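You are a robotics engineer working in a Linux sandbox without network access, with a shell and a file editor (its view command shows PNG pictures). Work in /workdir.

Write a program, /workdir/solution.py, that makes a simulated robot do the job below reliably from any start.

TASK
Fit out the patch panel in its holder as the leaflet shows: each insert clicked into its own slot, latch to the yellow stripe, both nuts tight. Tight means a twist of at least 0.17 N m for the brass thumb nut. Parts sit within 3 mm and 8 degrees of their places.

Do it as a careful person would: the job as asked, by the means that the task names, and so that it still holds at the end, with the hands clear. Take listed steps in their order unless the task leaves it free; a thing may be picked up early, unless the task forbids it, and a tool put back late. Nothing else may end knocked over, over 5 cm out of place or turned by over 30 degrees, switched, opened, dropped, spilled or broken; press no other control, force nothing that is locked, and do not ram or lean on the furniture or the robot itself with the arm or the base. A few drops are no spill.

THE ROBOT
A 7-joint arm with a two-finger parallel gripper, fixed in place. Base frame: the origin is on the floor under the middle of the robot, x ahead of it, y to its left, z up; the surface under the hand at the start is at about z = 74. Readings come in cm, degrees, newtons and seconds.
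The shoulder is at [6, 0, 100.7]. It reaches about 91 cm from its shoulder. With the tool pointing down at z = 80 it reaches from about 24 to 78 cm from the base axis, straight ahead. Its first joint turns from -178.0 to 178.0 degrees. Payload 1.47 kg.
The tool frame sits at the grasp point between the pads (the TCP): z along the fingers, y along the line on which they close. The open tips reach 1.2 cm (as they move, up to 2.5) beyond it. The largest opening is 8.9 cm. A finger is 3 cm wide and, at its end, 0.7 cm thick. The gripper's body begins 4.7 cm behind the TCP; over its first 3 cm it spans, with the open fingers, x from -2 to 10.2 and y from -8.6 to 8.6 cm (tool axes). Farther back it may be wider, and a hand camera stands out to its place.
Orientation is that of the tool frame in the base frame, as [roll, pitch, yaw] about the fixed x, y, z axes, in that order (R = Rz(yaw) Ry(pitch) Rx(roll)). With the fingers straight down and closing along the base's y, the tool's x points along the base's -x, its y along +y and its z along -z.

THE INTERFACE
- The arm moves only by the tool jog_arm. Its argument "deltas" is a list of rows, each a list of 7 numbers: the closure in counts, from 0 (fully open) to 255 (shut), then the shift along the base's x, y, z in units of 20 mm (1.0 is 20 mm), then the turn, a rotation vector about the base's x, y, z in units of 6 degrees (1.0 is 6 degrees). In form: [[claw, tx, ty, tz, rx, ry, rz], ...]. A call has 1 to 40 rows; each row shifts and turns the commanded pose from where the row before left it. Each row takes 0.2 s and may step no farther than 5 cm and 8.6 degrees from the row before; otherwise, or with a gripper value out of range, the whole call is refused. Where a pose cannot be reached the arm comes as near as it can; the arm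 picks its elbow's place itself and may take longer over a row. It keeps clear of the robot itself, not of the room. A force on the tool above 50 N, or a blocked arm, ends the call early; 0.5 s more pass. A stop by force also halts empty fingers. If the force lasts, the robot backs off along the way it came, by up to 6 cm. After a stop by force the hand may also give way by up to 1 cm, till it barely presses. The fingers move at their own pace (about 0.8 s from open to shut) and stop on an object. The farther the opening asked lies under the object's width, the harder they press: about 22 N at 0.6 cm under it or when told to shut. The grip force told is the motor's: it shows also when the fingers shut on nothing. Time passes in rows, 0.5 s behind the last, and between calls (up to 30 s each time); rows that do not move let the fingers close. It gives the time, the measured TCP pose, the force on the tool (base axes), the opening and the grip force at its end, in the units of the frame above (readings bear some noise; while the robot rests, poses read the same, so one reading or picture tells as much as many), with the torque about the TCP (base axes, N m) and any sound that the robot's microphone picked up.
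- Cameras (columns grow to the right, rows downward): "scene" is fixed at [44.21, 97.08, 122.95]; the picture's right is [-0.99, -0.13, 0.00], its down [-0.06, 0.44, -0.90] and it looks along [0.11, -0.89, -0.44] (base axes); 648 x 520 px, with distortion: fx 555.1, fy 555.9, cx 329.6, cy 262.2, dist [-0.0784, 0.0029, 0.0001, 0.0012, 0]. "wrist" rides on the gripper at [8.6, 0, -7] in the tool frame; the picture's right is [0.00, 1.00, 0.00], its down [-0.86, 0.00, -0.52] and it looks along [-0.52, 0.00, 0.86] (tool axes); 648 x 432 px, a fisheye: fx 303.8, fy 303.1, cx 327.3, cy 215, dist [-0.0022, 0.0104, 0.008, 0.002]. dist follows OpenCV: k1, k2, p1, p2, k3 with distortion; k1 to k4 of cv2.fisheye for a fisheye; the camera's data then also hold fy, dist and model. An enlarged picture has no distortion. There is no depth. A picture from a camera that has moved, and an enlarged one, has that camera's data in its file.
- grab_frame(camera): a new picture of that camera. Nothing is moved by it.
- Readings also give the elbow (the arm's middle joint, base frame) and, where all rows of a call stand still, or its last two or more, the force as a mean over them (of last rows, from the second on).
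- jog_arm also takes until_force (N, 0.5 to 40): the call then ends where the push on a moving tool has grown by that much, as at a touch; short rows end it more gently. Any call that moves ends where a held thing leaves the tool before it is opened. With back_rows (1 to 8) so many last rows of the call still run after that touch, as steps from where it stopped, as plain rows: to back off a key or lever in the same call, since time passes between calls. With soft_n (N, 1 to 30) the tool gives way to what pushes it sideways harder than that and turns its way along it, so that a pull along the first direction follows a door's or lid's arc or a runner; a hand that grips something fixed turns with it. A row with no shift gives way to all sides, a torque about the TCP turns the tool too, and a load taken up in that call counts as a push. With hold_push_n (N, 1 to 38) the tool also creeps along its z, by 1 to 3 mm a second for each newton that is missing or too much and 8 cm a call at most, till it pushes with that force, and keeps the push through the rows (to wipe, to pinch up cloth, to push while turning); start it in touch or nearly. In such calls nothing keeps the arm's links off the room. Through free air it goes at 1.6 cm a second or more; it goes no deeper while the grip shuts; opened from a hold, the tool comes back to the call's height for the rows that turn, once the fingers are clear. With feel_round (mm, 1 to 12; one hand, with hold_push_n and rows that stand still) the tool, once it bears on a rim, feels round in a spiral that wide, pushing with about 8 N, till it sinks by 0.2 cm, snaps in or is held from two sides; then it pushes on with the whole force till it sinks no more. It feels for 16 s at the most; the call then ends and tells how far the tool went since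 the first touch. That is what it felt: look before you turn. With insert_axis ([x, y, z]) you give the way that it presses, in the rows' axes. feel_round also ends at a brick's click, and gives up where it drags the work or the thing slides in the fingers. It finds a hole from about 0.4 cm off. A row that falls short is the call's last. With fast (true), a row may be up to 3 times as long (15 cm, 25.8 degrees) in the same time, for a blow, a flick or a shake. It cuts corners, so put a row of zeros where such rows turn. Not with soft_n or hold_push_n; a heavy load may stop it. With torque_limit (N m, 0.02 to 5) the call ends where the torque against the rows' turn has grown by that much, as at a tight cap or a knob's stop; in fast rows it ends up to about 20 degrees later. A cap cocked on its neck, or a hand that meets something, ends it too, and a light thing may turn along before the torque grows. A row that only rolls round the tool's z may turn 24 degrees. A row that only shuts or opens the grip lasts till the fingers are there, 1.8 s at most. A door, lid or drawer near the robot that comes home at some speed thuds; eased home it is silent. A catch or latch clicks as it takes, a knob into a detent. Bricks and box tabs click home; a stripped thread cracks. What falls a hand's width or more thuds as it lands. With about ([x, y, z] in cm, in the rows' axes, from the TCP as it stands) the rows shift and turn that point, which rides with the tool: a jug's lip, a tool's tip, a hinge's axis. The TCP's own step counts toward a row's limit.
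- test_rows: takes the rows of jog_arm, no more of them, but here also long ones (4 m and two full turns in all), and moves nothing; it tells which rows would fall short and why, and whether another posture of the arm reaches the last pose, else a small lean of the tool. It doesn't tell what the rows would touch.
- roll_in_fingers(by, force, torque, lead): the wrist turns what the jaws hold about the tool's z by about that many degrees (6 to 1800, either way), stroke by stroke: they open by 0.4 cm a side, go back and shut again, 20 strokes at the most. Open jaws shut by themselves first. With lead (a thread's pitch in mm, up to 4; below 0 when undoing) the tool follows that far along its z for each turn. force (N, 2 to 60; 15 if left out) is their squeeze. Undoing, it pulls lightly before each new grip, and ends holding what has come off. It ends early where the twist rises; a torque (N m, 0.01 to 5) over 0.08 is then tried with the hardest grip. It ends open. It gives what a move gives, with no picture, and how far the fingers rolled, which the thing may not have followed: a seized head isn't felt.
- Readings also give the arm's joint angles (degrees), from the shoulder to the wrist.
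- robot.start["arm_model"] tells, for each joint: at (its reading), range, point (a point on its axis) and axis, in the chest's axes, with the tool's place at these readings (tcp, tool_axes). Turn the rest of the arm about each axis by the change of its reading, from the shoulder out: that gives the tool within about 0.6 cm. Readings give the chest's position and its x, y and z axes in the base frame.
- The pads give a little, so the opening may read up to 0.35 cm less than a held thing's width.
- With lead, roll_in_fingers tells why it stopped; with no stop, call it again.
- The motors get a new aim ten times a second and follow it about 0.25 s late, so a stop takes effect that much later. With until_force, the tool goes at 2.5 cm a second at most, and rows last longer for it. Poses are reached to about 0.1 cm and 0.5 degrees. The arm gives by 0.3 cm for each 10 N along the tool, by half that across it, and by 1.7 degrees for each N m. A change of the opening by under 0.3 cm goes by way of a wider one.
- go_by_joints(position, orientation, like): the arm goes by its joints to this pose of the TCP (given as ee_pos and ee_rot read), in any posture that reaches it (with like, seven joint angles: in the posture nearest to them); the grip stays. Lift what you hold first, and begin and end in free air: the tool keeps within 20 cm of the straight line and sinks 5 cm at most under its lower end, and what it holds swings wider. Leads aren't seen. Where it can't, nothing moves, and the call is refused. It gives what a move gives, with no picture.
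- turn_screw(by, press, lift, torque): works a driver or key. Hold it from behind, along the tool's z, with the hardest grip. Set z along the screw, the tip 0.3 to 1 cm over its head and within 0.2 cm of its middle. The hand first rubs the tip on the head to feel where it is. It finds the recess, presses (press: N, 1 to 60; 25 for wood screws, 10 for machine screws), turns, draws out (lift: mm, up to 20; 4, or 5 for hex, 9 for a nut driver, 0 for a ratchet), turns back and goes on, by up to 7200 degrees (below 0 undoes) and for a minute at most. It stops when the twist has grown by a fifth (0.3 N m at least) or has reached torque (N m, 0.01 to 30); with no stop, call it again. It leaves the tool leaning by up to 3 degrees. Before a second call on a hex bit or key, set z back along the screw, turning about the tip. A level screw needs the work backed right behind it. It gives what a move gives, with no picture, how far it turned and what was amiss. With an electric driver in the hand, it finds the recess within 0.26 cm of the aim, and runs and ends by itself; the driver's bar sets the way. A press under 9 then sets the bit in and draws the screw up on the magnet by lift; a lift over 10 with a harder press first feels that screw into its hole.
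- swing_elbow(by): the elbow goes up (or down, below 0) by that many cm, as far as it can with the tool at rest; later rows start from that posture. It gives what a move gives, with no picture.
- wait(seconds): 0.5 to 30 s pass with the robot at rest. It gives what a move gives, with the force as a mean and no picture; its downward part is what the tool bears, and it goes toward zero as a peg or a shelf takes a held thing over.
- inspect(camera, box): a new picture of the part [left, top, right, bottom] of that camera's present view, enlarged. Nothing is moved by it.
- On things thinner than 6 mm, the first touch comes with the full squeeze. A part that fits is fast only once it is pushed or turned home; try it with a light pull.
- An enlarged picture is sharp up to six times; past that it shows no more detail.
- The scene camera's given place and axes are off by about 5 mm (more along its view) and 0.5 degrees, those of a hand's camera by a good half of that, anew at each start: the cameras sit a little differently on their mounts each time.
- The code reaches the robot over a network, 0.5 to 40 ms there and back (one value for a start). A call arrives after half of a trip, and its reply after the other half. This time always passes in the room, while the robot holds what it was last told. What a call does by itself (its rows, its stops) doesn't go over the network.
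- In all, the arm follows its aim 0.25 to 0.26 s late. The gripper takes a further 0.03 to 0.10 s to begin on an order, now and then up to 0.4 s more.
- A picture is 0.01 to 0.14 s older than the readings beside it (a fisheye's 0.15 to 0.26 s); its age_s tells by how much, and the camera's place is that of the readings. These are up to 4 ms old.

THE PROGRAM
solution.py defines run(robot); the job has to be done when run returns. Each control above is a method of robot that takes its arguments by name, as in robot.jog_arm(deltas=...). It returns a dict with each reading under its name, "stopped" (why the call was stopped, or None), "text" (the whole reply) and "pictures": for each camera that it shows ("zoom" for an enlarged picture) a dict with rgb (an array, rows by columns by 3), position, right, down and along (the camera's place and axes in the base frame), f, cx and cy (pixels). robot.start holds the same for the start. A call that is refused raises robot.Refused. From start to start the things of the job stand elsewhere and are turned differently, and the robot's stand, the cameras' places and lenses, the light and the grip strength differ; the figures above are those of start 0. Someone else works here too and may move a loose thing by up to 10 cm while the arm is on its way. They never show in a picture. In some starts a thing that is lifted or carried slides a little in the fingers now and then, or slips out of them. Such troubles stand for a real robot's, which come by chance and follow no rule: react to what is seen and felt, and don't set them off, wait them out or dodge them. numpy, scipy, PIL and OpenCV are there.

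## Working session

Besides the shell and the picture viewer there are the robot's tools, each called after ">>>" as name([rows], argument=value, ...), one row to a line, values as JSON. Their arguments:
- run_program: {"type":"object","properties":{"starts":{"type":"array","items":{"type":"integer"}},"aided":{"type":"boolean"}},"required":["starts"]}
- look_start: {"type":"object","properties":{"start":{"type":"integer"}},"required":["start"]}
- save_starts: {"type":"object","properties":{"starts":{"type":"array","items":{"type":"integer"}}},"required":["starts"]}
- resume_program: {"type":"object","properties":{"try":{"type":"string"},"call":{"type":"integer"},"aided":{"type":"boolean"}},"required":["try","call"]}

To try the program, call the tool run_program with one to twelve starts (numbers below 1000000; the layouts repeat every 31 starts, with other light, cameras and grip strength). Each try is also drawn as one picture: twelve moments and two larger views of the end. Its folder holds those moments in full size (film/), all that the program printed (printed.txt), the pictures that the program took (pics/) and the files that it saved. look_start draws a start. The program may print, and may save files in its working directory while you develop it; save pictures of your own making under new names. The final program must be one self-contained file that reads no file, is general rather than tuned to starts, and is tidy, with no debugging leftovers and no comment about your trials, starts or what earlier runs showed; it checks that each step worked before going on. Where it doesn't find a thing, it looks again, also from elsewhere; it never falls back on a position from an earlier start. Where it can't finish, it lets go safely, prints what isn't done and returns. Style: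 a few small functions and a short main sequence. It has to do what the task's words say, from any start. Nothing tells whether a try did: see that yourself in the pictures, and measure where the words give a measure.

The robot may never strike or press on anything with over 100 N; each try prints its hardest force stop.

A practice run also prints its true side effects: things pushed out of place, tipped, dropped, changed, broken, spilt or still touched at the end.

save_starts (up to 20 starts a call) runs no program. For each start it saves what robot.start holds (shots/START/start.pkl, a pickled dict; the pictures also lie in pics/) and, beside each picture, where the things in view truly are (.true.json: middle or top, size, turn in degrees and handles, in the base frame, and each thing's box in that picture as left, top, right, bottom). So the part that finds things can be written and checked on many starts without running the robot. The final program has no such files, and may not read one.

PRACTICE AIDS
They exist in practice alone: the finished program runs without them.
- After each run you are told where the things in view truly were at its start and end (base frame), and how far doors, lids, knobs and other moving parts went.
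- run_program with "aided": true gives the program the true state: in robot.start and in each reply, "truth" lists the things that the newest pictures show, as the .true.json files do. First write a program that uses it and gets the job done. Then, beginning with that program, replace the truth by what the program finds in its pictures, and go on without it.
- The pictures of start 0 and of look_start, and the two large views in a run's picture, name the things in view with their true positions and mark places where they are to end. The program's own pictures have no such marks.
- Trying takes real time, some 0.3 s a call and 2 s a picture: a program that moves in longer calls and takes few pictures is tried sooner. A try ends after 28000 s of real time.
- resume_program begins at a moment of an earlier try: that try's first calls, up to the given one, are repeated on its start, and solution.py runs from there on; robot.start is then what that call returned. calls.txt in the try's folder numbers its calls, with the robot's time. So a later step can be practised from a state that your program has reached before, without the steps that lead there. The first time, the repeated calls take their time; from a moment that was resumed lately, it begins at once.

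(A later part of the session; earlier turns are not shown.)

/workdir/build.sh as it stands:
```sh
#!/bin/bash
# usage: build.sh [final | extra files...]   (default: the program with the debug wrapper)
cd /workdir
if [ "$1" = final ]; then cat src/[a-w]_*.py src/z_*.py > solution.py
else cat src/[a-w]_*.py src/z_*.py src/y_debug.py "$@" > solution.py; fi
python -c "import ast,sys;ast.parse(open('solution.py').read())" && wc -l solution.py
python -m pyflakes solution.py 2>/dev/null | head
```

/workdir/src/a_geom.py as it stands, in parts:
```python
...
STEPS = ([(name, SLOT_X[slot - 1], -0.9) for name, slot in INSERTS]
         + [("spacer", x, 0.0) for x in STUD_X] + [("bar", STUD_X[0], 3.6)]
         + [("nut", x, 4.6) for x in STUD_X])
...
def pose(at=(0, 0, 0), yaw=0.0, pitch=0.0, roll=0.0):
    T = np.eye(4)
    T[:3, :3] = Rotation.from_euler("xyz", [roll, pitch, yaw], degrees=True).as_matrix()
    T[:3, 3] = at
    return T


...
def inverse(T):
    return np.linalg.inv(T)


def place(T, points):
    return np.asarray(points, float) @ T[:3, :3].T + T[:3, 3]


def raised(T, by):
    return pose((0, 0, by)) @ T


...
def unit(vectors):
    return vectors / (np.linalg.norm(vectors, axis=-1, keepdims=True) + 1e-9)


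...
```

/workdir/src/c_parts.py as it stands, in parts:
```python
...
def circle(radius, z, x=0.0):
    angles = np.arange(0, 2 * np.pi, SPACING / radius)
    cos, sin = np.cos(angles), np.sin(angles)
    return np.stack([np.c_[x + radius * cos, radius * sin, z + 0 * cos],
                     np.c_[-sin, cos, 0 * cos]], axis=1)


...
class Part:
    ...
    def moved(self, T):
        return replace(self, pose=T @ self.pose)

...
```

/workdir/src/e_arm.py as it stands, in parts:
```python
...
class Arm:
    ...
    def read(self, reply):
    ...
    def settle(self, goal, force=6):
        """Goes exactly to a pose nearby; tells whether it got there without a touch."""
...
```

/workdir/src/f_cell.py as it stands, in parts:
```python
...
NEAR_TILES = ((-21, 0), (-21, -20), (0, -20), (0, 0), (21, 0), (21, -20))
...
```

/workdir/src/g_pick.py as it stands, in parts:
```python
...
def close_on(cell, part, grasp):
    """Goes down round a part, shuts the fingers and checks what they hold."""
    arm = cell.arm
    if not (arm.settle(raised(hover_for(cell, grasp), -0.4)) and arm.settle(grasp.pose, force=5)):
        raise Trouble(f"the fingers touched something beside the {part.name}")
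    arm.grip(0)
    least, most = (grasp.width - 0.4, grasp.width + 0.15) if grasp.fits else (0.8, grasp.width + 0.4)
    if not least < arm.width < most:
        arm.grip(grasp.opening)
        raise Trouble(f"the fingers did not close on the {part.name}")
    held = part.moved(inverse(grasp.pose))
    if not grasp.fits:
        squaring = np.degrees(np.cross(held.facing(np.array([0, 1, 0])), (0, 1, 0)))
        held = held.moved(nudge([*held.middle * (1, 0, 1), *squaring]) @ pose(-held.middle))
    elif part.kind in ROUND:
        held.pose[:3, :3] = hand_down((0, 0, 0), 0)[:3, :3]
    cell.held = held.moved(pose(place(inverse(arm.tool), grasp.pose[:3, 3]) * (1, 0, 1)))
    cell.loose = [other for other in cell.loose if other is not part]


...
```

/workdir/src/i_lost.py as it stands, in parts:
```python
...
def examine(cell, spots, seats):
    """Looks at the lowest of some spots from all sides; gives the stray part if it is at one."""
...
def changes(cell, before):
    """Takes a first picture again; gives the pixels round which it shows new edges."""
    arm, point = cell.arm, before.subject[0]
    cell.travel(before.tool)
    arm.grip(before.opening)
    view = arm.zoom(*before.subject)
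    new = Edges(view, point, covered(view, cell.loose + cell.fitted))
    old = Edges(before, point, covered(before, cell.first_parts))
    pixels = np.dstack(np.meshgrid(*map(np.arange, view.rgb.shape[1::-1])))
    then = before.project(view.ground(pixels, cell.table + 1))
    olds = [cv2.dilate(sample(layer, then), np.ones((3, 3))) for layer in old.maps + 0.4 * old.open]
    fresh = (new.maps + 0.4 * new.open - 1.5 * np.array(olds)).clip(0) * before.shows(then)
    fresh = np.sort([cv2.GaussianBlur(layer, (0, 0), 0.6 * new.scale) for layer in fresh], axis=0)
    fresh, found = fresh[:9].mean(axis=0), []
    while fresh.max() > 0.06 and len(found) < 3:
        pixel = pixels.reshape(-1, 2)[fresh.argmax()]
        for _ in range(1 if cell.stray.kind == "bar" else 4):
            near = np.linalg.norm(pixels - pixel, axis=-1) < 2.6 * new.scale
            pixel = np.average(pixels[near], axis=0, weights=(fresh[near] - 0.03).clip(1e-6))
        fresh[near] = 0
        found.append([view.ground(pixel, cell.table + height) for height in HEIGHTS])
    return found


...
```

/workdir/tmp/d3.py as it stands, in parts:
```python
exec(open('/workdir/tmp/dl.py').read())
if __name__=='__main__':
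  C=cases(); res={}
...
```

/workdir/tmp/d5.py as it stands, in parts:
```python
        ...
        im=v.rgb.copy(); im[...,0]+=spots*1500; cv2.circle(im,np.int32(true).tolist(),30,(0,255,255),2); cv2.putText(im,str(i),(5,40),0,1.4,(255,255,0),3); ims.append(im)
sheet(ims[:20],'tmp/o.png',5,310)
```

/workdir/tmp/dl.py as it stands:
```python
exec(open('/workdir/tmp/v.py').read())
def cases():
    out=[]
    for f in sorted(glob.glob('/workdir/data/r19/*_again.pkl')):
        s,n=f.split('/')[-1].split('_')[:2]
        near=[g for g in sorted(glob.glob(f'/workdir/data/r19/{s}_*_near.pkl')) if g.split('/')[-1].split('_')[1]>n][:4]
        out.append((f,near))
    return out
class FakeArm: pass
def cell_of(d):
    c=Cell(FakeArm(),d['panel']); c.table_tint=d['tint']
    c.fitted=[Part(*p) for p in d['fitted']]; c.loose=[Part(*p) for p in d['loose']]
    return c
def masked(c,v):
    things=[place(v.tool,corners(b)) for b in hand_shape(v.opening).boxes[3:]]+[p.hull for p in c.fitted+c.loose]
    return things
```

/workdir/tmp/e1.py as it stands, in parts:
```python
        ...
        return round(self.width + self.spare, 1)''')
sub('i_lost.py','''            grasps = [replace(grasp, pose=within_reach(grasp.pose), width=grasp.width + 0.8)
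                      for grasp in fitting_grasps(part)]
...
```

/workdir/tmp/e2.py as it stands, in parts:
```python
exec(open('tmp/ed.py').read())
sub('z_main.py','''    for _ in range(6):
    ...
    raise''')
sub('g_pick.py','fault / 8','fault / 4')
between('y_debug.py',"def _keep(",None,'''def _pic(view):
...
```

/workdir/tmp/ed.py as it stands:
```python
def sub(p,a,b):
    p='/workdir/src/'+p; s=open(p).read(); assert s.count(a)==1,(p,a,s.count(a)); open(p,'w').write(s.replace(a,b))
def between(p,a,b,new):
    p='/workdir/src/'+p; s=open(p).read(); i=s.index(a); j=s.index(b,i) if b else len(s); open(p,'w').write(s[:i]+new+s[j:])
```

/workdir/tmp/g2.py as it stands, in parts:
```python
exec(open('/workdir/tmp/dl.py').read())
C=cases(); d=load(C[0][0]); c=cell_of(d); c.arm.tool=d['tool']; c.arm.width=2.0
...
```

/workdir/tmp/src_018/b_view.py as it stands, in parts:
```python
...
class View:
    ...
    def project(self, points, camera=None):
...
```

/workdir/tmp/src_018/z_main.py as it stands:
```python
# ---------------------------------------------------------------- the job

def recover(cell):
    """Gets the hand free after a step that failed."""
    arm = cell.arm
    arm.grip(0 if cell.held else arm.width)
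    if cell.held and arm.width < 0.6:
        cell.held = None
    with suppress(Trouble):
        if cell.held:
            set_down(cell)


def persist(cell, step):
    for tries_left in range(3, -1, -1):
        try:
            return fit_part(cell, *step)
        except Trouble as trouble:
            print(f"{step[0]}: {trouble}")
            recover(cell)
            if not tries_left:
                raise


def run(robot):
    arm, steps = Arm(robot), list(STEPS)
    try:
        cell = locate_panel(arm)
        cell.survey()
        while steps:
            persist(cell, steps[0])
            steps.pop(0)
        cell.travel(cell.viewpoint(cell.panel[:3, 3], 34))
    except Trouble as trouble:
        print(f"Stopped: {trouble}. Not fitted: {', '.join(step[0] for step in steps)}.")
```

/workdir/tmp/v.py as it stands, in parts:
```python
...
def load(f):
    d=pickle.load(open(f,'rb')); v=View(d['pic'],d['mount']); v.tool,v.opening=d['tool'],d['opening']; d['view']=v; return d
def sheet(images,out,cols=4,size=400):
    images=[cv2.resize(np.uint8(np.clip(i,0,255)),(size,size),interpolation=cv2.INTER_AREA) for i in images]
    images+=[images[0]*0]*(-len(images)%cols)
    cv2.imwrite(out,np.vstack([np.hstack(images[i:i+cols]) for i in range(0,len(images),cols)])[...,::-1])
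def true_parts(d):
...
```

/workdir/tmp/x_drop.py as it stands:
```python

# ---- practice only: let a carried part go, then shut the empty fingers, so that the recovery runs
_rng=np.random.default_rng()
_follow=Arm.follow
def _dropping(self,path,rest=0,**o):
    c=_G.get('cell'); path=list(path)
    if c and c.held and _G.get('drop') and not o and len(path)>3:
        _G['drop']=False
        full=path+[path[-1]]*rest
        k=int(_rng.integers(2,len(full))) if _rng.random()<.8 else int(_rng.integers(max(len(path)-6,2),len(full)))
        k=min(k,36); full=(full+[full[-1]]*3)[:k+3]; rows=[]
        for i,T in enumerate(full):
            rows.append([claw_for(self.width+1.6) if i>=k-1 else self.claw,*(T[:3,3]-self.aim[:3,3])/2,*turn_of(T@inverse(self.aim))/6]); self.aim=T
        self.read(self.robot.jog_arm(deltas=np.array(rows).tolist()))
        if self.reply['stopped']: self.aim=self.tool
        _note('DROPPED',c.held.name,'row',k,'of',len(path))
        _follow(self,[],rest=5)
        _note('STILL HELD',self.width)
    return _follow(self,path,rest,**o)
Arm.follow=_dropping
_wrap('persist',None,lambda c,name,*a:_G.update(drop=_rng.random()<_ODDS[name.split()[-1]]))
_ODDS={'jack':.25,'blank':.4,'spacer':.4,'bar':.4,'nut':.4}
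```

```bash
cd /workdir && cat > tmp/g3.py <<'EOF'
exec(open('/workdir/tmp/dl.py').read()); exec(open('/workdir/src/z_main.py').read())
C=cases()
for i in map(int,sys.argv[1:]):
    f,near=C[i]; d=load(f); c=cell_of(d); s=f.split('/')[-1].split('_')[0]
    ref=load(f'/workdir/data/r19/{s}_ref{d["ref"]}.pkl'); before=ref['view']
    u,v=NEAR_TILES[d['ref']]; before.subject=(place(c.panel,(u,v,-2.2)),33)
    firsts={}
    for k in range(6):
        for p in true_parts(load(f'/workdir/data/r19/{s}_ref{k}.pkl')): firsts[tuple(p.centre.round(0))]=p
    c.first_parts=list(firsts.values())
    col,_,kind=d['name'].rpartition(' '); c.stray=Part(kind,c.panel,col)
    c.travel=lambda T:None; c.arm.grip=lambda o:None; c.arm.zoom=lambda *a:d['view']
    t0=time.time(); R=changes(c,before); at=np.array(d['t']['centre'])
    def off(sp):
        a,b=sp[0],sp[-1]; return np.linalg.norm(np.cross(unit(b-a),at-a))
    out=f"{i} {d['name']} tilt {d['t']['tilt']} z {at[2]:.1f} changes {[round(off(sp),1) for sp in R]} {time.time()-t0:.0f}s"
    if R and min(map(off,R))<2.5:
        vs=iter([load(g)['view'] for g in near]); c.picture=lambda *a,**k:next(vs); t0=time.time()
        seats=[pose((x,0,z)) for n,x,z in STEPS if n==d['name']]
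        p=examine(c,min(R,key=off),seats)
        out+=f" -> {p and (round(p.tilt),(p.middle-at).round(2),round(float(p.match),2))} {time.time()-t0:.0f}s"
    print(out,flush=True)
EOF
OMP_NUM_THREADS=1 timeout 550 python tmp/g3.py 0 5 10 15 20 25; cat tmp/l5.out
```

```text
Traceback (most recent call last):
  File "/workdir/tmp/g3.py", line 9, in <module>
    for p in true_parts(load(f'/workdir/data/r19/{s}_ref{k}.pkl')): firsts[tuple(p.centre.round(0))]=p
             ~~~~~~~~~~^^^^^^^^^^^^^^^^^^^^^^^^^^^^^^^^^^^^^^^^^^^
  File "<string>", line 10, in true_parts
KeyError: 'truth'
```

```bash
cd /workdir && sed -i "s#for k in range(6):#for g in sorted(glob.glob(f'/workdir/data/r19/{s}_*_look.pkl'))[:6]:#; s#load(f'/workdir/data/r19/{s}_ref{k}.pkl')): firsts#load(g)): firsts#" tmp/g3.py && OMP_NUM_THREADS=1 timeout 570 python tmp/g3.py 0 5 10 15 20 25; cat tmp/l5.out
```

```text
0 blue jack tilt 90 z 74.8 changes [np.float64(0.5), np.float64(22.2), np.float64(24.4)] 2s -> (88, array([0.1 , 0.04, 0.03]), 0.52) 81s
5 spacer tilt 0 z 75.8 changes [np.float64(0.1), np.float64(4.5), np.float64(4.6)] 2s -> (0, array([-0.09,  0.01, -0.03]), 0.64) 16s
10 orange jack tilt 90 z 74.8 changes [np.float64(0.1), np.float64(18.7), np.float64(20.5)] 2s -> (90, array([-0.04, -0.03,  0.05]), 0.55) 54s
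15 nut tilt 40 z 74.9 changes [np.float64(0.3), np.float64(29.0), np.float64(30.5)] 2s -> (43, array([-0.06,  0.02,  0.07]), 0.83) 14s
20 spacer tilt 90 z 74.6 changes [np.float64(20.1), np.float64(1.4), np.float64(1.8)] 2s -> (90, array([ 0.04, -0.01,  0.12]), 0.66) 12s
25 blank tilt 109 z 75.1 changes [np.float64(17.0), np.float64(27.0), np.float64(25.2)] 2s
```

```bash
cd /workdir && cat > tmp/g4.py <<'EOF'
exec(open('/workdir/tmp/dl.py').read()); exec(open('/workdir/src/z_main.py').read())
C=cases(); ims=[]
def setup(i):
    f,near=C[i]; d=load(f); c=cell_of(d); s=f.split('/')[-1].split('_')[0]
    ref=load(f'/workdir/data/r19/{s}_ref{d["ref"]}.pkl'); before=ref['view']
    u,v=NEAR_TILES[d['ref']]; before.subject=(place(c.panel,(u,v,-2.2)),33)
    firsts={}
    for g in sorted(glob.glob(f'/workdir/data/r19/{s}_*_look.pkl'))[:6]:
        for p in true_parts(load(g)): firsts[tuple(p.centre.round(0))]=p
    c.first_parts=list(firsts.values())
    col,_,kind=d['name'].rpartition(' '); c.stray=Part(kind,c.panel,col)
    c.travel=lambda T:None; c.arm.grip=lambda o:None; c.arm.zoom=lambda *a:d['view']
    return d,c,before
if __name__=='__main__':
  for i in map(int,sys.argv[1:]):
    d,c,before=setup(i); v=d['view']; R=changes(c,before); im=v.rgb.copy()
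    for k,sp in enumerate(R): cv2.circle(im,np.int32(v.project(sp[0])).tolist(),30,(255,0,255),1+2*(k==0))
    cv2.circle(im,np.int32(v.project(np.array(d['t']['centre']))).tolist(),40,(0,255,0),2)
    ims+=[before.rgb,im]
  sheet(ims,'tmp/o.png',4,450)
EOF
OMP_NUM_THREADS=1 python tmp/g4.py 0 5 10 15 20 25; cat tmp/l5.out
```

```text
jack 202 [0.39 0.5  0.6  0.73]
  aligned 180 unsure 4 wrong 0 wrong+sure 0
blank 72 [0.52 0.55 0.62 0.68]
  aligned 70 unsure 0 wrong 0 wrong+sure 0
spacer 55 [0.42 0.5  0.62 0.81]
nut 53 [0.74 0.76 0.81 0.86]
```

View /workdir/tmp/o.png

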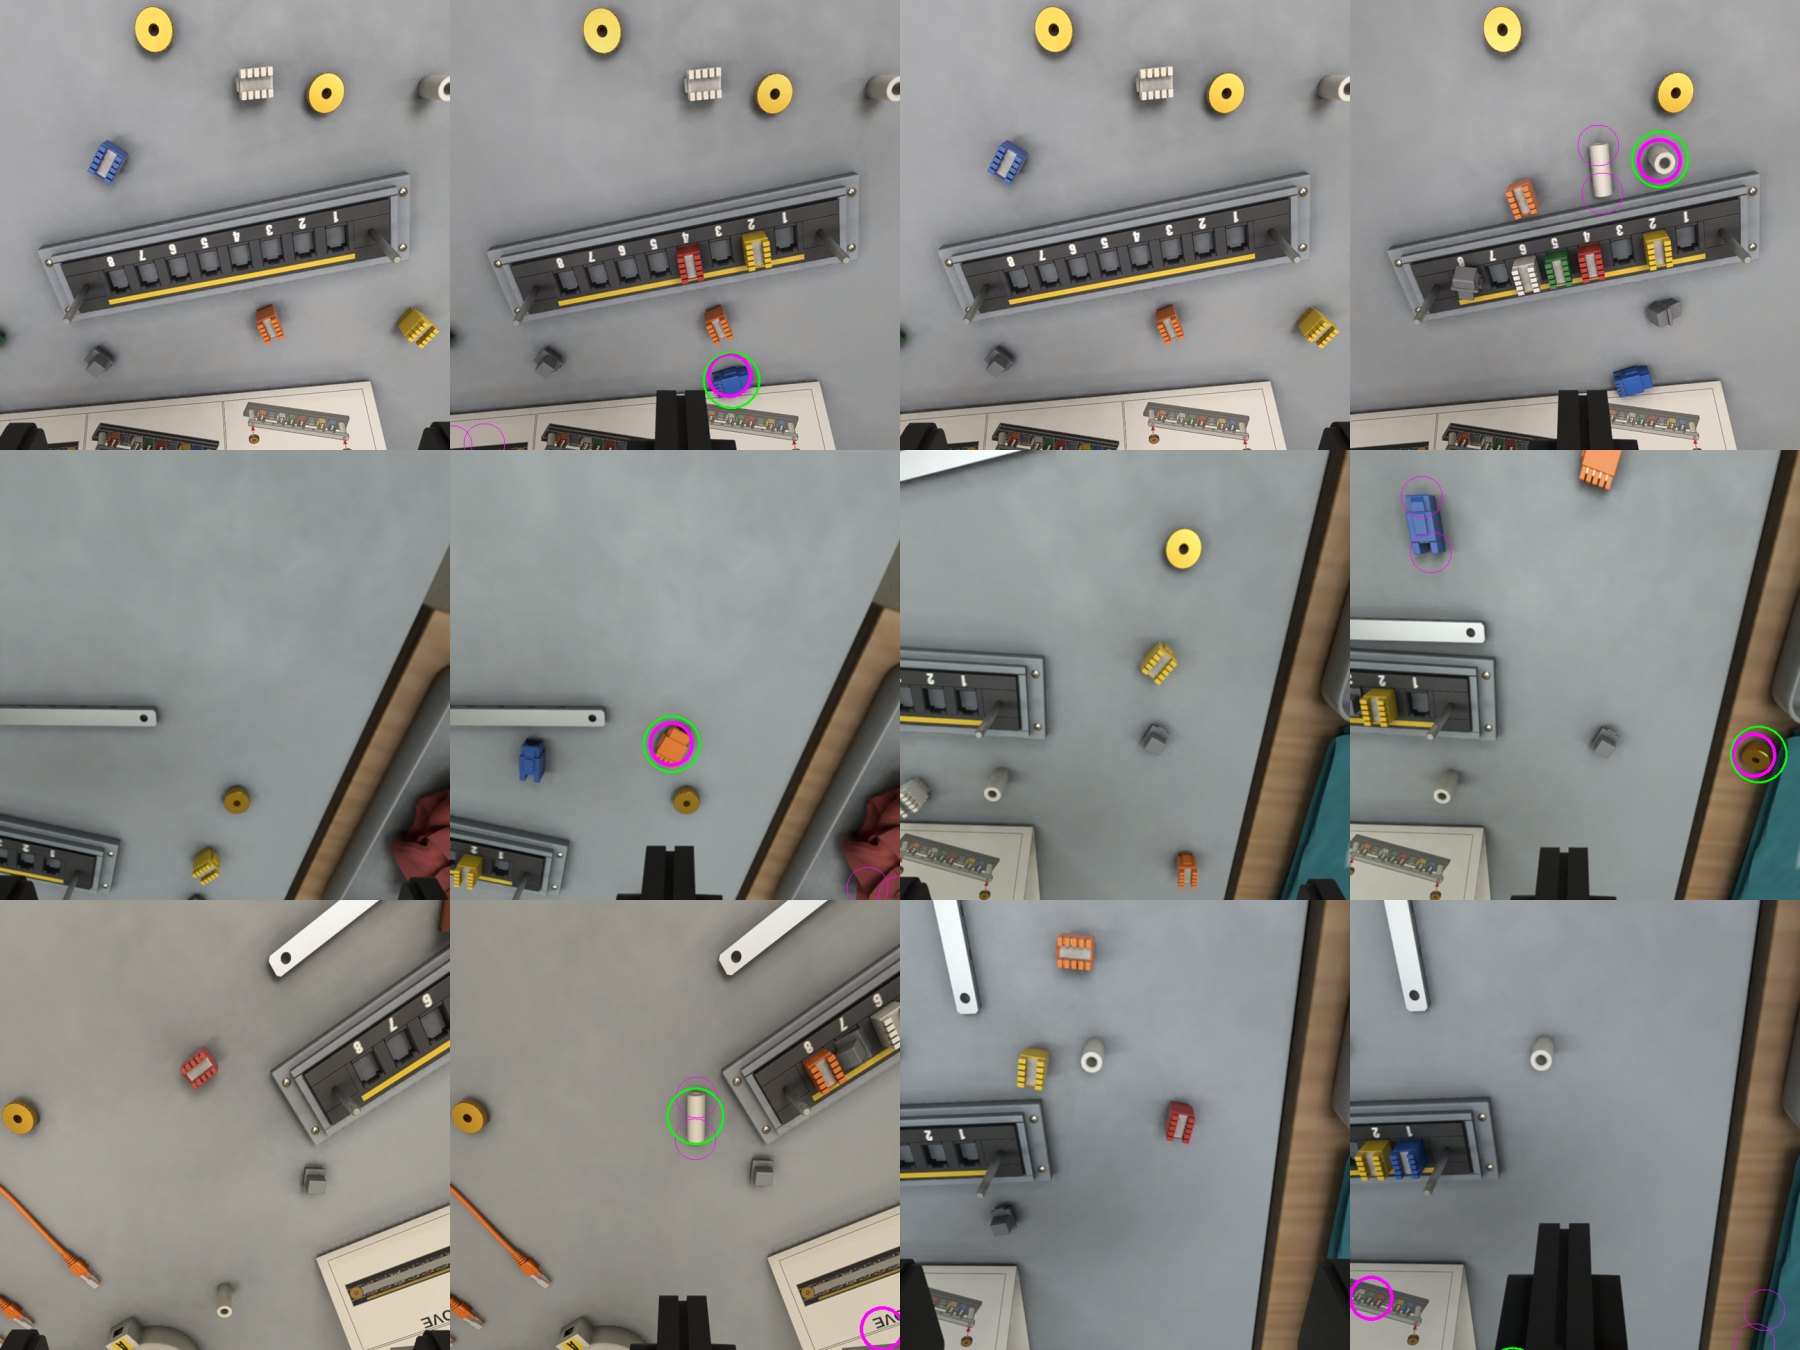

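```bash
cd /workdir && cat > tmp/e3.py <<'EOF'
exec(open('tmp/ed.py').read())
sub('i_lost.py','< 2.6 * new.scale','< 3.4 * new.scale')
sub('g_pick.py','''    arm = cell.arm
    if not (arm.settle(raised(hover_for''','''    arm, cell.stray = cell.arm, part
    cell.loose = [other for other in cell.loose if other is not part]
    if not (arm.settle(raised(hover_for''')
sub('g_pick.py','''    cell.held = held.moved(pose(place(inverse(arm.tool), grasp.pose[:3, 3]) * (1, 0, 1)))
    cell.loose = [other for other in cell.loose if other is not part]
''','''    cell.held = held.moved(pose(place(inverse(arm.tool), grasp.pose[:3, 3]) * (1, 0, 1)))
    cell.stray = None
''')
EOF
python tmp/e3.py; OMP_NUM_THREADS=1 timeout 570 python tmp/g3.py 20; ./build.sh tmp/x_drop.py
```

```text
20 spacer tilt 90 z 74.6 changes [np.float64(20.1), np.float64(0.2), np.float64(21.4)] 2s -> (90, array([ 0.04, -0.  ,  0.12]), 0.66) 11s
1657 solution.py
```

>>> run_program(starts=[186,187,188,189,190,191,192,193,194,195,196,197], aided=true)

```text
start 186: the program did not end by itself; ended at 227 s after 83 calls; force stops 0; side effects: none; picture: runs/021_start186/film.png
truly, at the start (base frame, cm): cable bar middle [54.6, 26.7, 74.5], turned -87.0 degrees; long spacer middle [47.8, 20.0, 75.8], turned -70.0 degrees; long spacer middle [51.9, -4.2, 75.8], turned 163.0 degrees; blue keystone jack middle [49.9, -0.3, 75.6], turned 156.0 degrees; yellow keystone jack middle [69.9, 44.3, 75.6], turned 150.0 degrees; blank insert middle [69.9, 30.5, 75.2], turned -165.0 degrees; red keystone jack middle [47.5, 24.0, 75.6], turned -62.0 degrees; green keystone jack middle [59.1, 5.3, 75.6], turned -117.0 degrees; white keystone jack middle [37.5, 11.7, 75.6], turned -146.0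 degrees; blank insert middle [48.0, 15.0, 75.2], turned 69.0 degrees; orange keystone jack middle [39.1, 37.1, 75.6], turned 160.0 degrees; brass thumb nut middle [51.4, 45.5, 74.7], turned -92.0 degrees; brass thumb nut middle [70.9, 1.7, 74.7], turned 163.0 degrees; orange patch lead middle [54.5, -22.3, 74.3]; first orange patch plug middle [64.1, -17.7, 74.5], turned -90.0 degrees; second orange patch plug middle [64.1, -26.9, 74.5], turned -90.0 degrees
truly, at the end (base frame, cm): cable bar middle [54.6, 26.7, 74.5], turned -87.0 degrees; long spacer middle [47.8, 20.0, 75.8], turned -70.0 degrees; long spacer middle [51.9, -4.2, 75.8], turned 163.0 degrees; blue keystone jack middle [49.9, -0.3, 75.6], turned 156.0 degrees; yellow keystone jack middle [69.9, 44.3, 75.6], turned 150.0 degrees; blank insert middle [69.9, 30.5, 75.2], turned -165.0 degrees; red keystone jack middle [47.6, 33.0, 75.6], turned -135.0 degrees; green keystone jack middle [59.1, 5.3, 75.6], turned -117.0 degrees; white keystone jack middle [37.5, 11.7, 75.6], turned -146.0 degrees; blank insert middle [48.0, 15.0, 75.2], turned 69.0 degrees; orange keystone jack middle [39.1, 37.1, 75.6], turned 160.0 degrees; brass thumb nut middle [51.4, 45.5, 74.7], turned -92.0 degrees; brass thumb nut middle [70.9, 1.7, 74.7], turned 163.0 degrees; patch panel middle [62.5, 21.0, 78.6], turned -90.0 degrees; patch panel leaflet middle [87.1, 26.9, 87.3], turned -97.0 degrees; red t-shirt middle [46.9, 73.0, 77.3]
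truly, parts that move: first orange patch plug latch turns from 0 (shut) to 8 (open) degrees: -0 at the start, -0 to -0 on the way, -0 at the end; second orange patch plug latch turns from 0 (shut) to 8 (open) degrees: -0 at the start, -0 to -0 on the way, -0 at the end
red jack: the fingers are empty

start 187: the program crashed; ended at 2663 s after 643 calls; force stops 0; side effects: none; picture: runs/021_start187/film.png
truly, at the start (base frame, cm): cable bar middle [53.7, 15.7, 74.5], turned 9.0 degrees; long spacer middle [57.1, 37.0, 75.8], turned -138.0 degrees; long spacer middle [64.0, -7.2, 75.8], turned -107.0 degrees; blue keystone jack middle [80.4, 22.1, 75.6], turned 165.0 degrees; yellow keystone jack middle [50.5, 6.2, 75.6], turned -64.0 degrees; blank insert middle [80.0, 14.5, 75.2], turned -41.0 degrees; red keystone jack middle [76.9, 37.1, 75.6], turned 110.0 degrees; green keystone jack middle [65.0, 3.5, 75.6], turned 117.0 degrees; white keystone jack middle [80.5, 8.4, 75.6], turned 160.0 degrees; blank insert middle [64.6, 24.7, 75.2], turned -94.0 degrees; orange keystone jack middle [62.7, 9.0, 75.6], turned 30.0 degrees; brass thumb nut middle [66.6, 32.5, 74.7], turned -169.0 degrees; brass thumb nut middle [82.0, -6.3, 74.7], turned 70.0 degrees
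truly, at the end (base frame, cm): cable bar middle [52.7, 21.8, 74.7], turned -45.0 degrees; long spacer middle [72.5, 22.3, 78.0], turned -170.0 degrees; long spacer middle [72.6, -0.3, 78.0], turned -68.0 degrees; blue keystone jack middle [72.6, 19.8, 77.0], turned -90.0 degrees; yellow keystone jack middle [72.6, 17.3, 77.0], turned -89.0 degrees; blank insert middle [72.6, 4.8, 76.6], turned -90.0 degrees; red keystone jack middle [72.6, 12.3, 77.0], turned -90.0 degrees; green keystone jack middle [72.6, 9.8, 77.0], turned -89.0 degrees; white keystone jack middle [72.6, 7.3, 77.0], turned -89.0 degrees; blank insert middle [72.6, 14.8, 76.6], turned -90.0 degrees; orange keystone jack middle [72.6, 2.3, 77.0], turned -90.0 degrees; brass thumb nut middle [66.6, 32.5, 74.7], turned -169.0 degrees; brass thumb nut middle [82.0, -6.3, 74.7], turned 70.0 degrees; red t-shirt middle [57.0, 63.0, 77.3]; patch panel middle [72.5, 11.0, 78.6], turned -90.0 degrees; grey washing basket middle [58.0, 62.4, 76.0], turned -90.0 degrees
truly, parts that move: first orange patch plug latch turns from 0 (shut) to 8 (open) degrees: -0 at the start, -0 to -0 on the way, -0 at the end
red jack: the fingers are empty
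red jack: the fingers are empty
yellow jack: the fingers are empty
blank: the fingers are empty
spacer: the fingers are empty
bar: the fingers are empty
bar: the fingers are empty
calls 643 sim 2662.7 real 6002
Traceback (most recent call last):
  File "solution.py", line 1634, in run
    try: _run(_Robot(robot))
         ~~~~^^^^^^^^^^^^^^^
  File "solution.py", line 1554, in run
    if persist(cell, *step):
       ~~~~~~~^^^^^^^^^^^^^
  File "solution.py", line 1597, in w
    r=f(*a,**k)
  File "solution.py", line 1540, in persist
    retrieve(cell, seats_for(name.split()[-1], x, z))
    ~~~~~~~~^^^^^^^^^^^^^^^^^^^^^^^^^^^^^^^^^^^^^^^^^
  File "solution.py", line 1507, in retrieve
    part = cell.stray = track_down(cell, seats)
                        ~~~~~~~~~~^^^^^^^^^^^^^
  File "solution.py", line 1475, in track_down
    part = part or examine(cell, spots, seats)
                   ~~~~~~~^^^^^^^^^^^^^^^^^^^^
  File "solution.py", line 1597, in w
    r=f(*a,**k)
  File "solution.py", line 1429, in examine
    views.append(cell.picture(point, span, distance, turn=turn, slant=slant))
                 ~~~~~~~~~~~~^^^^^^^^^^^^^^^^^^^^^^^^^^^^^^^^^^^^^^^^^^^^^^^
  File "solution.py", line 930, in picture
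    return self.arm.zoom(point, span)
           ~~~~~~~~~~~~~^^^^^^^^^^^^^
  File "solution.py", line 1597, in w
    r=f(*a,**k)
  File "solution.py", line 831, in zoom
    reply = self.robot.inspect(camera="wrist", box=[*corner.tolist(),
  File "solution.py", line 1573, in call
    if _time.time()-_G['t0']>6000 or _G["n"]>1500: raise RuntimeError('dev time limit')
                                                   ^^^^^^^^^^^^^^^^^^^^^^^^^^^^^^^^^^^^
RuntimeError: dev time limit

start 188: the program ran to its end; ended at 1792 s after 443 calls; force stops 0; side effects: keystone red is still touched; picture: runs/021_start188/film.png
truly, at the start (base frame, cm): cable bar middle [59.6, 10.1, 74.5], turned 100.0 degrees; long spacer middle [73.8, 15.4, 75.8], turned 20.0 degrees; long spacer middle [67.5, -17.7, 75.8], turned -35.0 degrees; blue keystone jack middle [55.9, -9.7, 75.6], turned 94.0 degrees; yellow keystone jack middle [53.4, 35.6, 75.6], turned -81.0 degrees; blank insert middle [76.5, 3.3, 75.2], turned 155.0 degrees; red keystone jack middle [59.1, -14.2, 75.6], turned -110.0 degrees; green keystone jack middle [61.8, -18.5, 75.6], turned -88.0 degrees; white keystone jack middle [70.7, -8.5, 75.6], turned -124.0 degrees; blank insert middle [80.3, 36.6, 75.2], turned -138.0 degrees; orange keystone jack middle [59.5, -4.9, 75.6], turned -11.0 degrees; brass thumb nut middle [59.5, 38.7, 74.7], turned 63.0 degrees; brass thumb nut middle [69.5, -13.0, 74.7], turned -93.0 degrees; orange patch lead middle [59.5, -32.3, 74.3]
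truly, at the end (base frame, cm): cable bar middle [59.5, 10.1, 74.5], turned 100.0 degrees; long spacer middle [76.1, 16.9, 74.6], turned -70.0 degrees; long spacer middle [67.5, -17.7, 75.8], turned -35.0 degrees; blue keystone jack middle [58.5, 33.2, 76.0], turned -90.0 degrees; yellow keystone jack middle [58.5, 30.7, 76.2], turned -90.0 degrees; blank insert middle [60.2, 17.5, 77.6], turned -54.0 degrees; red keystone jack middle [58.5, 25.7, 76.5], turned -90.0 degrees; green keystone jack middle [58.5, 23.2, 76.7], turned -89.0 degrees; white keystone jack middle [58.5, 20.7, 76.9], turned -90.0 degrees; blank insert middle [80.3, 36.6, 75.2], turned -138.0 degrees; orange keystone jack middle [58.5, 15.7, 77.2], turned -90.0 degrees; brass thumb nut middle [59.5, 38.7, 74.7], turned 63.0 degrees; brass thumb nut middle [69.5, -13.0, 74.7], turned -93.0 degrees; patch panel middle [58.5, 24.6, 78.3], turned -90.0 degrees; patch panel leaflet middle [92.5, 10.8, 87.3], turned -100.0 degrees; grey washing basket middle [53.0, 62.4, 76.0], turned -90.0 degrees
truly, parts that move: first orange patch plug latch turns from 0 (shut) to 8 (open) degrees: -0 at the start, -0 to -0 on the way, -0 at the end
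red jack: the fingers are empty
yellow jack: the fingers are empty
green jack: the fingers are empty
blank: the fingers are empty
blank: the fingers are empty
blank: the blank cannot be reached
blank: something is in the way of the blank
blank: something is in the way of the blank
blank: something is in the way of the blank
Stopped: something is in the way of the blank.
Not done: blank, blank, spacer, spacer, bar, nut, nut.
calls 443 sim 1792.1 real 5427

start 189: the program ran to its end; ended at 2383 s after 661 calls; force stops 0; side effects: none; picture: runs/021_start189/film.png
truly, at the start (base frame, cm): cable bar middle [60.8, 16.8, 74.5], turned -88.0 degrees; long spacer middle [74.0, 23.1, 75.8], turned 161.0 degrees; long spacer middle [63.0, -10.1, 75.8], turned -79.0 degrees; blue keystone jack middle [48.1, 5.5, 75.6], turned 148.0 degrees; yellow keystone jack middle [56.2, 19.5, 75.6], turned 55.0 degrees; blank insert middle [78.2, -19.9, 75.2], turned -24.0 degrees; red keystone jack middle [53.6, 38.6, 75.6], turned -106.0 degrees; green keystone jack middle [41.9, 2.6, 75.6], turned -81.0 degrees; white keystone jack middle [72.0, 6.7, 75.6], turned -14.0 degrees; blank insert middle [73.6, 11.6, 75.2], turned 113.0 degrees; orange keystone jack middle [53.0, 13.8, 75.6], turned -156.0 degrees; brass thumb nut middle [53.6, 30.7, 74.7], turned -42.0 degrees; brass thumb nut middle [62.3, -17.3, 74.7], turned -150.0 degrees
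truly, at the end (base frame, cm): cable bar middle [67.5, 11.0, 80.3], turned -90.0 degrees; long spacer middle [67.4, -0.2, 78.0], turned -135.0 degrees; long spacer middle [67.5, 22.3, 78.0], turned -37.0 degrees; blue keystone jack middle [67.6, 19.8, 77.0], turned -90.0 degrees; yellow keystone jack middle [67.6, 17.3, 77.0], turned -90.0 degrees; blank insert middle [67.6, 4.8, 76.6], turned -90.0 degrees; red keystone jack middle [67.6, 12.3, 77.0], turned -90.0 degrees; green keystone jack middle [67.6, 9.8, 77.0], turned -90.0 degrees; white keystone jack middle [67.6, 7.3, 77.0], turned -90.0 degrees; blank insert middle [67.6, 14.8, 76.6], turned -90.0 degrees; orange keystone jack middle [67.6, 2.3, 77.0], turned -90.0 degrees; brass thumb nut middle [67.5, 22.3, 81.5], turned -85.0 degrees; brass thumb nut middle [67.5, -0.3, 81.5], turned 62.0 degrees; patch panel middle [67.5, 11.0, 78.6], turned -90.0 degrees; patch panel leaflet middle [90.8, 8.8, 87.3], turned -77.0 degrees; first orange patch plug latch middle [70.5, -27.7, 75.0], turned to -0.0 degrees (shut 0.0, open 8.0)
truly, parts that move: first orange patch plug latch turns from 0 (shut) to 8 (open) degrees: -0 at the start, -0 to -0 on the way, -0 at the end
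blue jack: the fingers are empty
green jack: the fingers are empty
spacer: the fingers are empty
nut: the fingers are empty
calls 661 sim 2383.0 real 5733

start 190: the program did not end by itself; ended at 251 s after 92 calls; force stops 0; side effects: none; picture: runs/021_start190/film.png
truly, at the start (base frame, cm): cable bar middle [56.8, -27.4, 74.5], turned -127.0 degrees; long spacer middle [81.7, -23.7, 75.8], turned 153.0 degrees; long spacer middle [46.5, -22.9, 75.8], turned -178.0 degrees; blue keystone jack middle [72.7, -29.4, 75.6], turned 155.0 degrees; yellow keystone jack middle [70.5, -35.8, 75.6], turned 96.0 degrees; blank insert middle [53.3, -22.4, 75.2], turned 25.0 degrees; red keystone jack middle [77.6, -13.6, 75.6], turned -120.0 degrees; green keystone jack middle [49.7, -50.7, 75.6], turned 105.0 degrees; white keystone jack middle [46.0, -56.4, 75.6], turned -176.0 degrees; blank insert middle [59.1, -14.0, 75.2], turned 70.0 degrees; orange keystone jack middle [49.4, -12.3, 75.6], turned 111.0 degrees; brass thumb nut middle [67.0, -4.8, 74.7], turned -118.0 degrees; brass thumb nut middle [35.5, -21.5, 74.7], turned -2.0 degrees; orange patch lead middle [29.9, -54.3, 74.3]
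truly, at the end (base frame, cm): cable bar middle [56.8, -27.4, 74.5], turned -127.0 degrees; long spacer middle [81.7, -23.7, 75.8], turned 153.0 degrees; long spacer middle [46.5, -22.9, 75.8], turned -178.0 degrees; blue keystone jack middle [72.7, -29.4, 75.6], turned 155.0 degrees; yellow keystone jack middle [67.8, -19.2, 75.6], turned 128.0 degrees; blank insert middle [53.3, -22.4, 75.2], turned 25.0 degrees; red keystone jack middle [67.1, -28.6, 77.0], turned -135.0 degrees; green keystone jack middle [49.7, -50.7, 75.6], turned 105.0 degrees; white keystone jack middle [46.0, -56.4, 75.6], turned -176.0 degrees; blank insert middle [59.1, -14.0, 75.2], turned 70.0 degrees; orange keystone jack middle [49.4, -12.3, 75.6], turned 111.0 degrees; brass thumb nut middle [67.0, -4.8, 74.7], turned -118.0 degrees; brass thumb nut middle [35.5, -21.5, 74.7], turned -2.0 degrees; patch panel middle [66.2, -29.4, 78.6], turned -135.0 degrees; patch panel leaflet middle [79.9, -50.5, 87.3], turned -145.0 degrees; red t-shirt middle [91.9, 18.4, 77.3]
truly, parts that move: first orange patch plug latch turns from 0 (shut) to 8 (open) degrees: -0 at the start, -0 to -0 on the way, -0 at the end
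yellow jack: the fingers are empty

start 191: the simulator could not run this start; take another

start 192: the simulator could not run this start; take another

start 193: the simulator could not run this start; take another

start 194: the program crashed; ended at 1971 s after 455 calls; force stops 0; side effects: none; picture: runs/021_start194/film.png
truly, at the start (base frame, cm): cable bar middle [48.8, -9.3, 74.5], turned 173.0 degrees; long spacer middle [69.3, 20.4, 75.8], turned 151.0 degrees; long spacer middle [50.6, -20.7, 75.8], turned 143.0 degrees; blue keystone jack middle [77.8, 7.2, 75.6], turned -34.0 degrees; yellow keystone jack middle [52.5, -0.2, 75.6], turned 20.0 degrees; blank insert middle [51.2, -27.0, 75.2], turned 103.0 degrees; red keystone jack middle [50.3, 6.1, 75.6], turned -109.0 degrees; green keystone jack middle [77.2, -6.6, 75.6], turned -6.0 degrees; white keystone jack middle [66.3, -14.9, 75.6], turned -67.0 degrees; blank insert middle [54.1, 12.1, 75.2], turned -83.0 degrees; orange keystone jack middle [75.1, 17.4, 75.6], turned -76.0 degrees; brass thumb nut middle [55.6, 17.9, 74.7], turned -3.0 degrees; brass thumb nut middle [68.3, -28.9, 74.7], turned -53.0 degrees
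truly, at the end (base frame, cm): cable bar middle [48.8, -9.3, 74.5], turned 173.0 degrees; long spacer middle [69.3, 20.4, 75.8], turned 151.0 degrees; long spacer middle [50.6, -20.7, 75.8], turned 143.0 degrees; blue keystone jack middle [67.6, 9.8, 77.0], turned -90.0 degrees; yellow keystone jack middle [67.6, 7.3, 77.0], turned -90.0 degrees; blank insert middle [51.2, -27.0, 75.2], turned 103.0 degrees; red keystone jack middle [67.6, 2.3, 77.0], turned -90.0 degrees; green keystone jack middle [67.6, -0.2, 77.0], turned -90.0 degrees; white keystone jack middle [67.6, -2.7, 77.0], turned -90.0 degrees; blank insert middle [50.2, 12.7, 75.2], turned -108.0 degrees; orange keystone jack middle [67.6, -7.7, 77.0], turned -90.0 degrees; brass thumb nut middle [55.6, 17.9, 74.7], turned -3.0 degrees; brass thumb nut middle [68.3, -28.9, 74.7], turned -53.0 degrees; orange patch lead middle [59.5, -42.3, 74.3]; first orange patch plug middle [69.1, -37.7, 74.5], turned -90.0 degrees; first orange patch plug latch middle [70.5, -37.7, 75.0], turned to -0.0 degrees (shut 0.0, open 8.0)
truly, parts that move: first orange patch plug latch turns from 0 (shut) to 8 (open) degrees: -0 at the start, -0 to -0 on the way, -0 at the end
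blue jack: the fingers are empty
blue jack: the arm did not arrive (out of reach)
blue jack: the fingers are empty
green jack: the fingers are empty
calls 455 sim 1970.7 real 6002
Traceback (most recent call last):
  File "solution.py", line 1634, in run
    try: _run(_Robot(robot))
         ~~~~^^^^^^^^^^^^^^^
  File "solution.py", line 1554, in run
    if persist(cell, *step):
       ~~~~~~~^^^^^^^^^^^^^
  File "solution.py", line 1597, in w
    r=f(*a,**k)
  File "solution.py", line 1541, in persist
    return fit_part(cell, name, x, z)
  File "solution.py", line 1597, in w
    r=f(*a,**k)
  File "solution.py", line 1360, in fit_part
    fetch(cell, name)
    ~~~~~^^^^^^^^^^^^
  File "solution.py", line 1239, in fetch
    close_on(cell, part, grasp)
    ~~~~~~~~^^^^^^^^^^^^^^^^^^^
  File "solution.py", line 1597, in w
    r=f(*a,**k)
  File "solution.py", line 1146, in close_on
    if not (arm.settle(raised(hover_for(cell, grasp), -0.4)) and arm.settle(grasp.pose, force=5)):
                                                                 ~~~~~~~~~~^^^^^^^^^^^^^^^^^^^^^
  File "solution.py", line 795, in settle
    if self.shift(goal, force):
       ~~~~~~~~~~^^^^^^^^^^^^^
  File "solution.py", line 790, in shift
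    return self.follow(self.line(self.aim, goal, self.twist, step), rest=1, until_force=force)
           ~~~~~~~~~~~^^^^^^^^^^^^^^^^^^^^^^^^^^^^^^^^^^^^^^^^^^^^^^^^^^^^^^^^^^^^^^^^^^^^^^^^
  File "solution.py", line 1654, in _dropping
    return _follow(self,path,rest,**o)
  File "solution.py", line 746, in follow
    self.read(self.robot.jog_arm(deltas=np.array(rows[first:first + 40]).tolist(),
              ~~~~~~~~~~~~~~~~~~^^^^^^^^^^^^^^^^^^^^^^^^^^^^^^^^^^^^^^^^^^^^^^^^^^
  File "solution.py", line 1573, in call
    if _time.time()-_G['t0']>6000 or _G["n"]>1500: raise RuntimeError('dev time limit')
                                                   ^^^^^^^^^^^^^^^^^^^^^^^^^^^^^^^^^^^^
RuntimeError: dev time limit

start 195: the simulator could not run this start; take another

start 196: the program ran to its end; ended at 1381 s after 411 calls; force stops 0; side effects: none; picture: runs/021_start196/film.png
truly, at the start (base frame, cm): cable bar middle [53.7, 8.3, 74.5], turned -86.0 degrees; long spacer middle [40.1, 14.9, 75.8], turned 1.0 degrees; long spacer middle [58.0, 0.6, 75.8], turned -17.0 degrees; blue keystone jack middle [66.8, -21.9, 75.6], turned -58.0 degrees; yellow keystone jack middle [69.7, 22.2, 75.6], turned 14.0 degrees; blank insert middle [71.3, -23.0, 75.2], turned 118.0 degrees; red keystone jack middle [37.0, 10.7, 75.6], turned 14.0 degrees; green keystone jack middle [44.9, 1.0, 75.6], turned -36.0 degrees; white keystone jack middle [60.2, -6.5, 75.6], turned 102.0 degrees; blank insert middle [49.3, 17.3, 75.2], turned 107.0 degrees; orange keystone jack middle [57.5, 34.9, 75.6], turned 136.0 degrees; brass thumb nut middle [44.4, 6.3, 74.7], turned 38.0 degrees; brass thumb nut middle [63.0, -15.7, 74.7], turned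 59.0 degrees; orange patch lead middle [54.5, -32.3, 74.3]; first orange patch plug middle [64.1, -27.7, 74.5], turned -90.0 degrees; second orange patch plug middle [64.1, -36.9, 74.5], turned -90.0 degrees
truly, at the end (base frame, cm): cable bar middle [53.6, 8.3, 74.5], turned -86.0 degrees; long spacer middle [40.1, 14.9, 75.8], turned 1.0 degrees; long spacer middle [58.1, -1.2, 74.6], turned 0.0 degrees; blue keystone jack middle [62.6, 17.8, 77.1], turned -90.0 degrees; yellow keystone jack middle [62.6, 15.3, 77.2], turned -91.0 degrees; blank insert middle [47.5, -0.6, 75.2], turned -90.0 degrees; red keystone jack middle [62.6, 10.3, 77.3], turned -90.0 degrees; green keystone jack middle [62.6, 7.8, 77.4], turned -90.0 degrees; white keystone jack middle [62.6, 5.3, 77.5], turned -90.0 degrees; blank insert middle [62.6, 12.8, 76.8], turned -90.0 degrees; orange keystone jack middle [57.5, 1.6, 75.5], turned -60.0 degrees; brass thumb nut middle [44.4, 6.3, 74.7], turned 38.0 degrees; brass thumb nut middle [63.0, -15.7, 74.7], turned 59.0 degrees; patch panel middle [62.5, 9.1, 79.0], turned -90.0 degrees; first orange patch plug middle [64.1, -27.7, 74.5], turned -90.0 degrees; orange patch lead middle [54.5, -32.3, 74.3]
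truly, parts that move: first orange patch plug latch turns from 0 (shut) to 8 (open) degrees: -0 at the start, -0 to -0 on the way, -0 at the end
blank: the fingers are empty
blank: the fingers are empty
blank: the blank did not go onto its seat
blank: the blank did not go onto its seat
blank: the blank did not go onto its seat
blank: the blank did not go onto its seat
Stopped: the blank could not be fitted.
Not done: blank, spacer, spacer, bar, nut, nut.
calls 411 sim 1381.2 real 3894

start 197: the program ran to its end; ended at 2246 s after 641 calls; force stops 0; side effects: none; picture: runs/021_start197/film.png
truly, at the start (base frame, cm): cable bar middle [58.4, -3.5, 74.5], turned -20.0 degrees; long spacer middle [60.6, 28.7, 75.8], turned 154.0 degrees; long spacer middle [62.4, 9.4, 75.8], turned 177.0 degrees; blue keystone jack middle [58.2, 19.9, 75.6], turned 39.0 degrees; yellow keystone jack middle [47.1, 17.5, 75.6], turned -102.0 degrees; blank insert middle [71.0, -12.7, 75.2], turned 111.0 degrees; red keystone jack middle [57.4, 41.4, 75.6], turned 101.0 degrees; green keystone jack middle [76.8, 14.6, 75.6], turned -177.0 degrees; white keystone jack middle [73.1, -1.6, 75.6], turned -29.0 degrees; blank insert middle [55.0, 47.0, 75.2], turned -168.0 degrees; orange keystone jack middle [59.3, 34.5, 75.6], turned 146.0 degrees; brass thumb nut middle [67.9, 42.5, 74.7], turned -22.0 degrees; brass thumb nut middle [72.9, 6.2, 74.7], turned -18.0 degrees; patch panel middle [67.5, 21.0, 78.6], turned -90.0 degrees
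truly, at the end (base frame, cm): cable bar middle [67.5, 21.1, 80.3], turned -90.0 degrees; long spacer middle [67.5, 32.4, 78.0], turned -166.0 degrees; long spacer middle [67.5, 9.8, 78.0], turned 69.0 degrees; blue keystone jack middle [67.6, 29.8, 77.0], turned -90.0 degrees; yellow keystone jack middle [67.6, 27.3, 77.0], turned -90.0 degrees; blank insert middle [67.6, 24.8, 76.6], turned -90.0 degrees; red keystone jack middle [67.6, 22.3, 77.0], turned -91.0 degrees; green keystone jack middle [67.6, 19.8, 77.0], turned -91.0 degrees; white keystone jack middle [67.6, 17.3, 77.0], turned -90.0 degrees; blank insert middle [67.6, 14.8, 76.6], turned -90.0 degrees; orange keystone jack middle [67.6, 12.3, 77.0], turned -90.0 degrees; brass thumb nut middle [67.5, 9.7, 81.5], turned 63.0 degrees; brass thumb nut middle [67.5, 32.3, 81.5], turned 81.0 degrees; patch panel middle [67.5, 21.0, 78.6], turned -90.0 degrees; patch panel leaflet middle [92.6, 21.7, 87.3], turned -93.0 degrees; first orange patch plug latch middle [70.5, -17.7, 75.0], turned to -0.0 degrees (shut 0.0, open 8.0)
truly, parts that move: first orange patch plug latch turns from 0 (shut) to 8 (open) degrees: -0 at the start, -0 to -0 on the way, -0 at the end; second orange patch plug latch turns from 0 (shut) to 8 (open) degrees: -0 at the start, -0 to -0 on the way, -0 at the end
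blank: the fingers are empty
spacer: the fingers are empty
spacer: the fingers are empty
nut: the fingers are empty
nut: the fingers are empty
calls 641 sim 2245.5 real 4721
```

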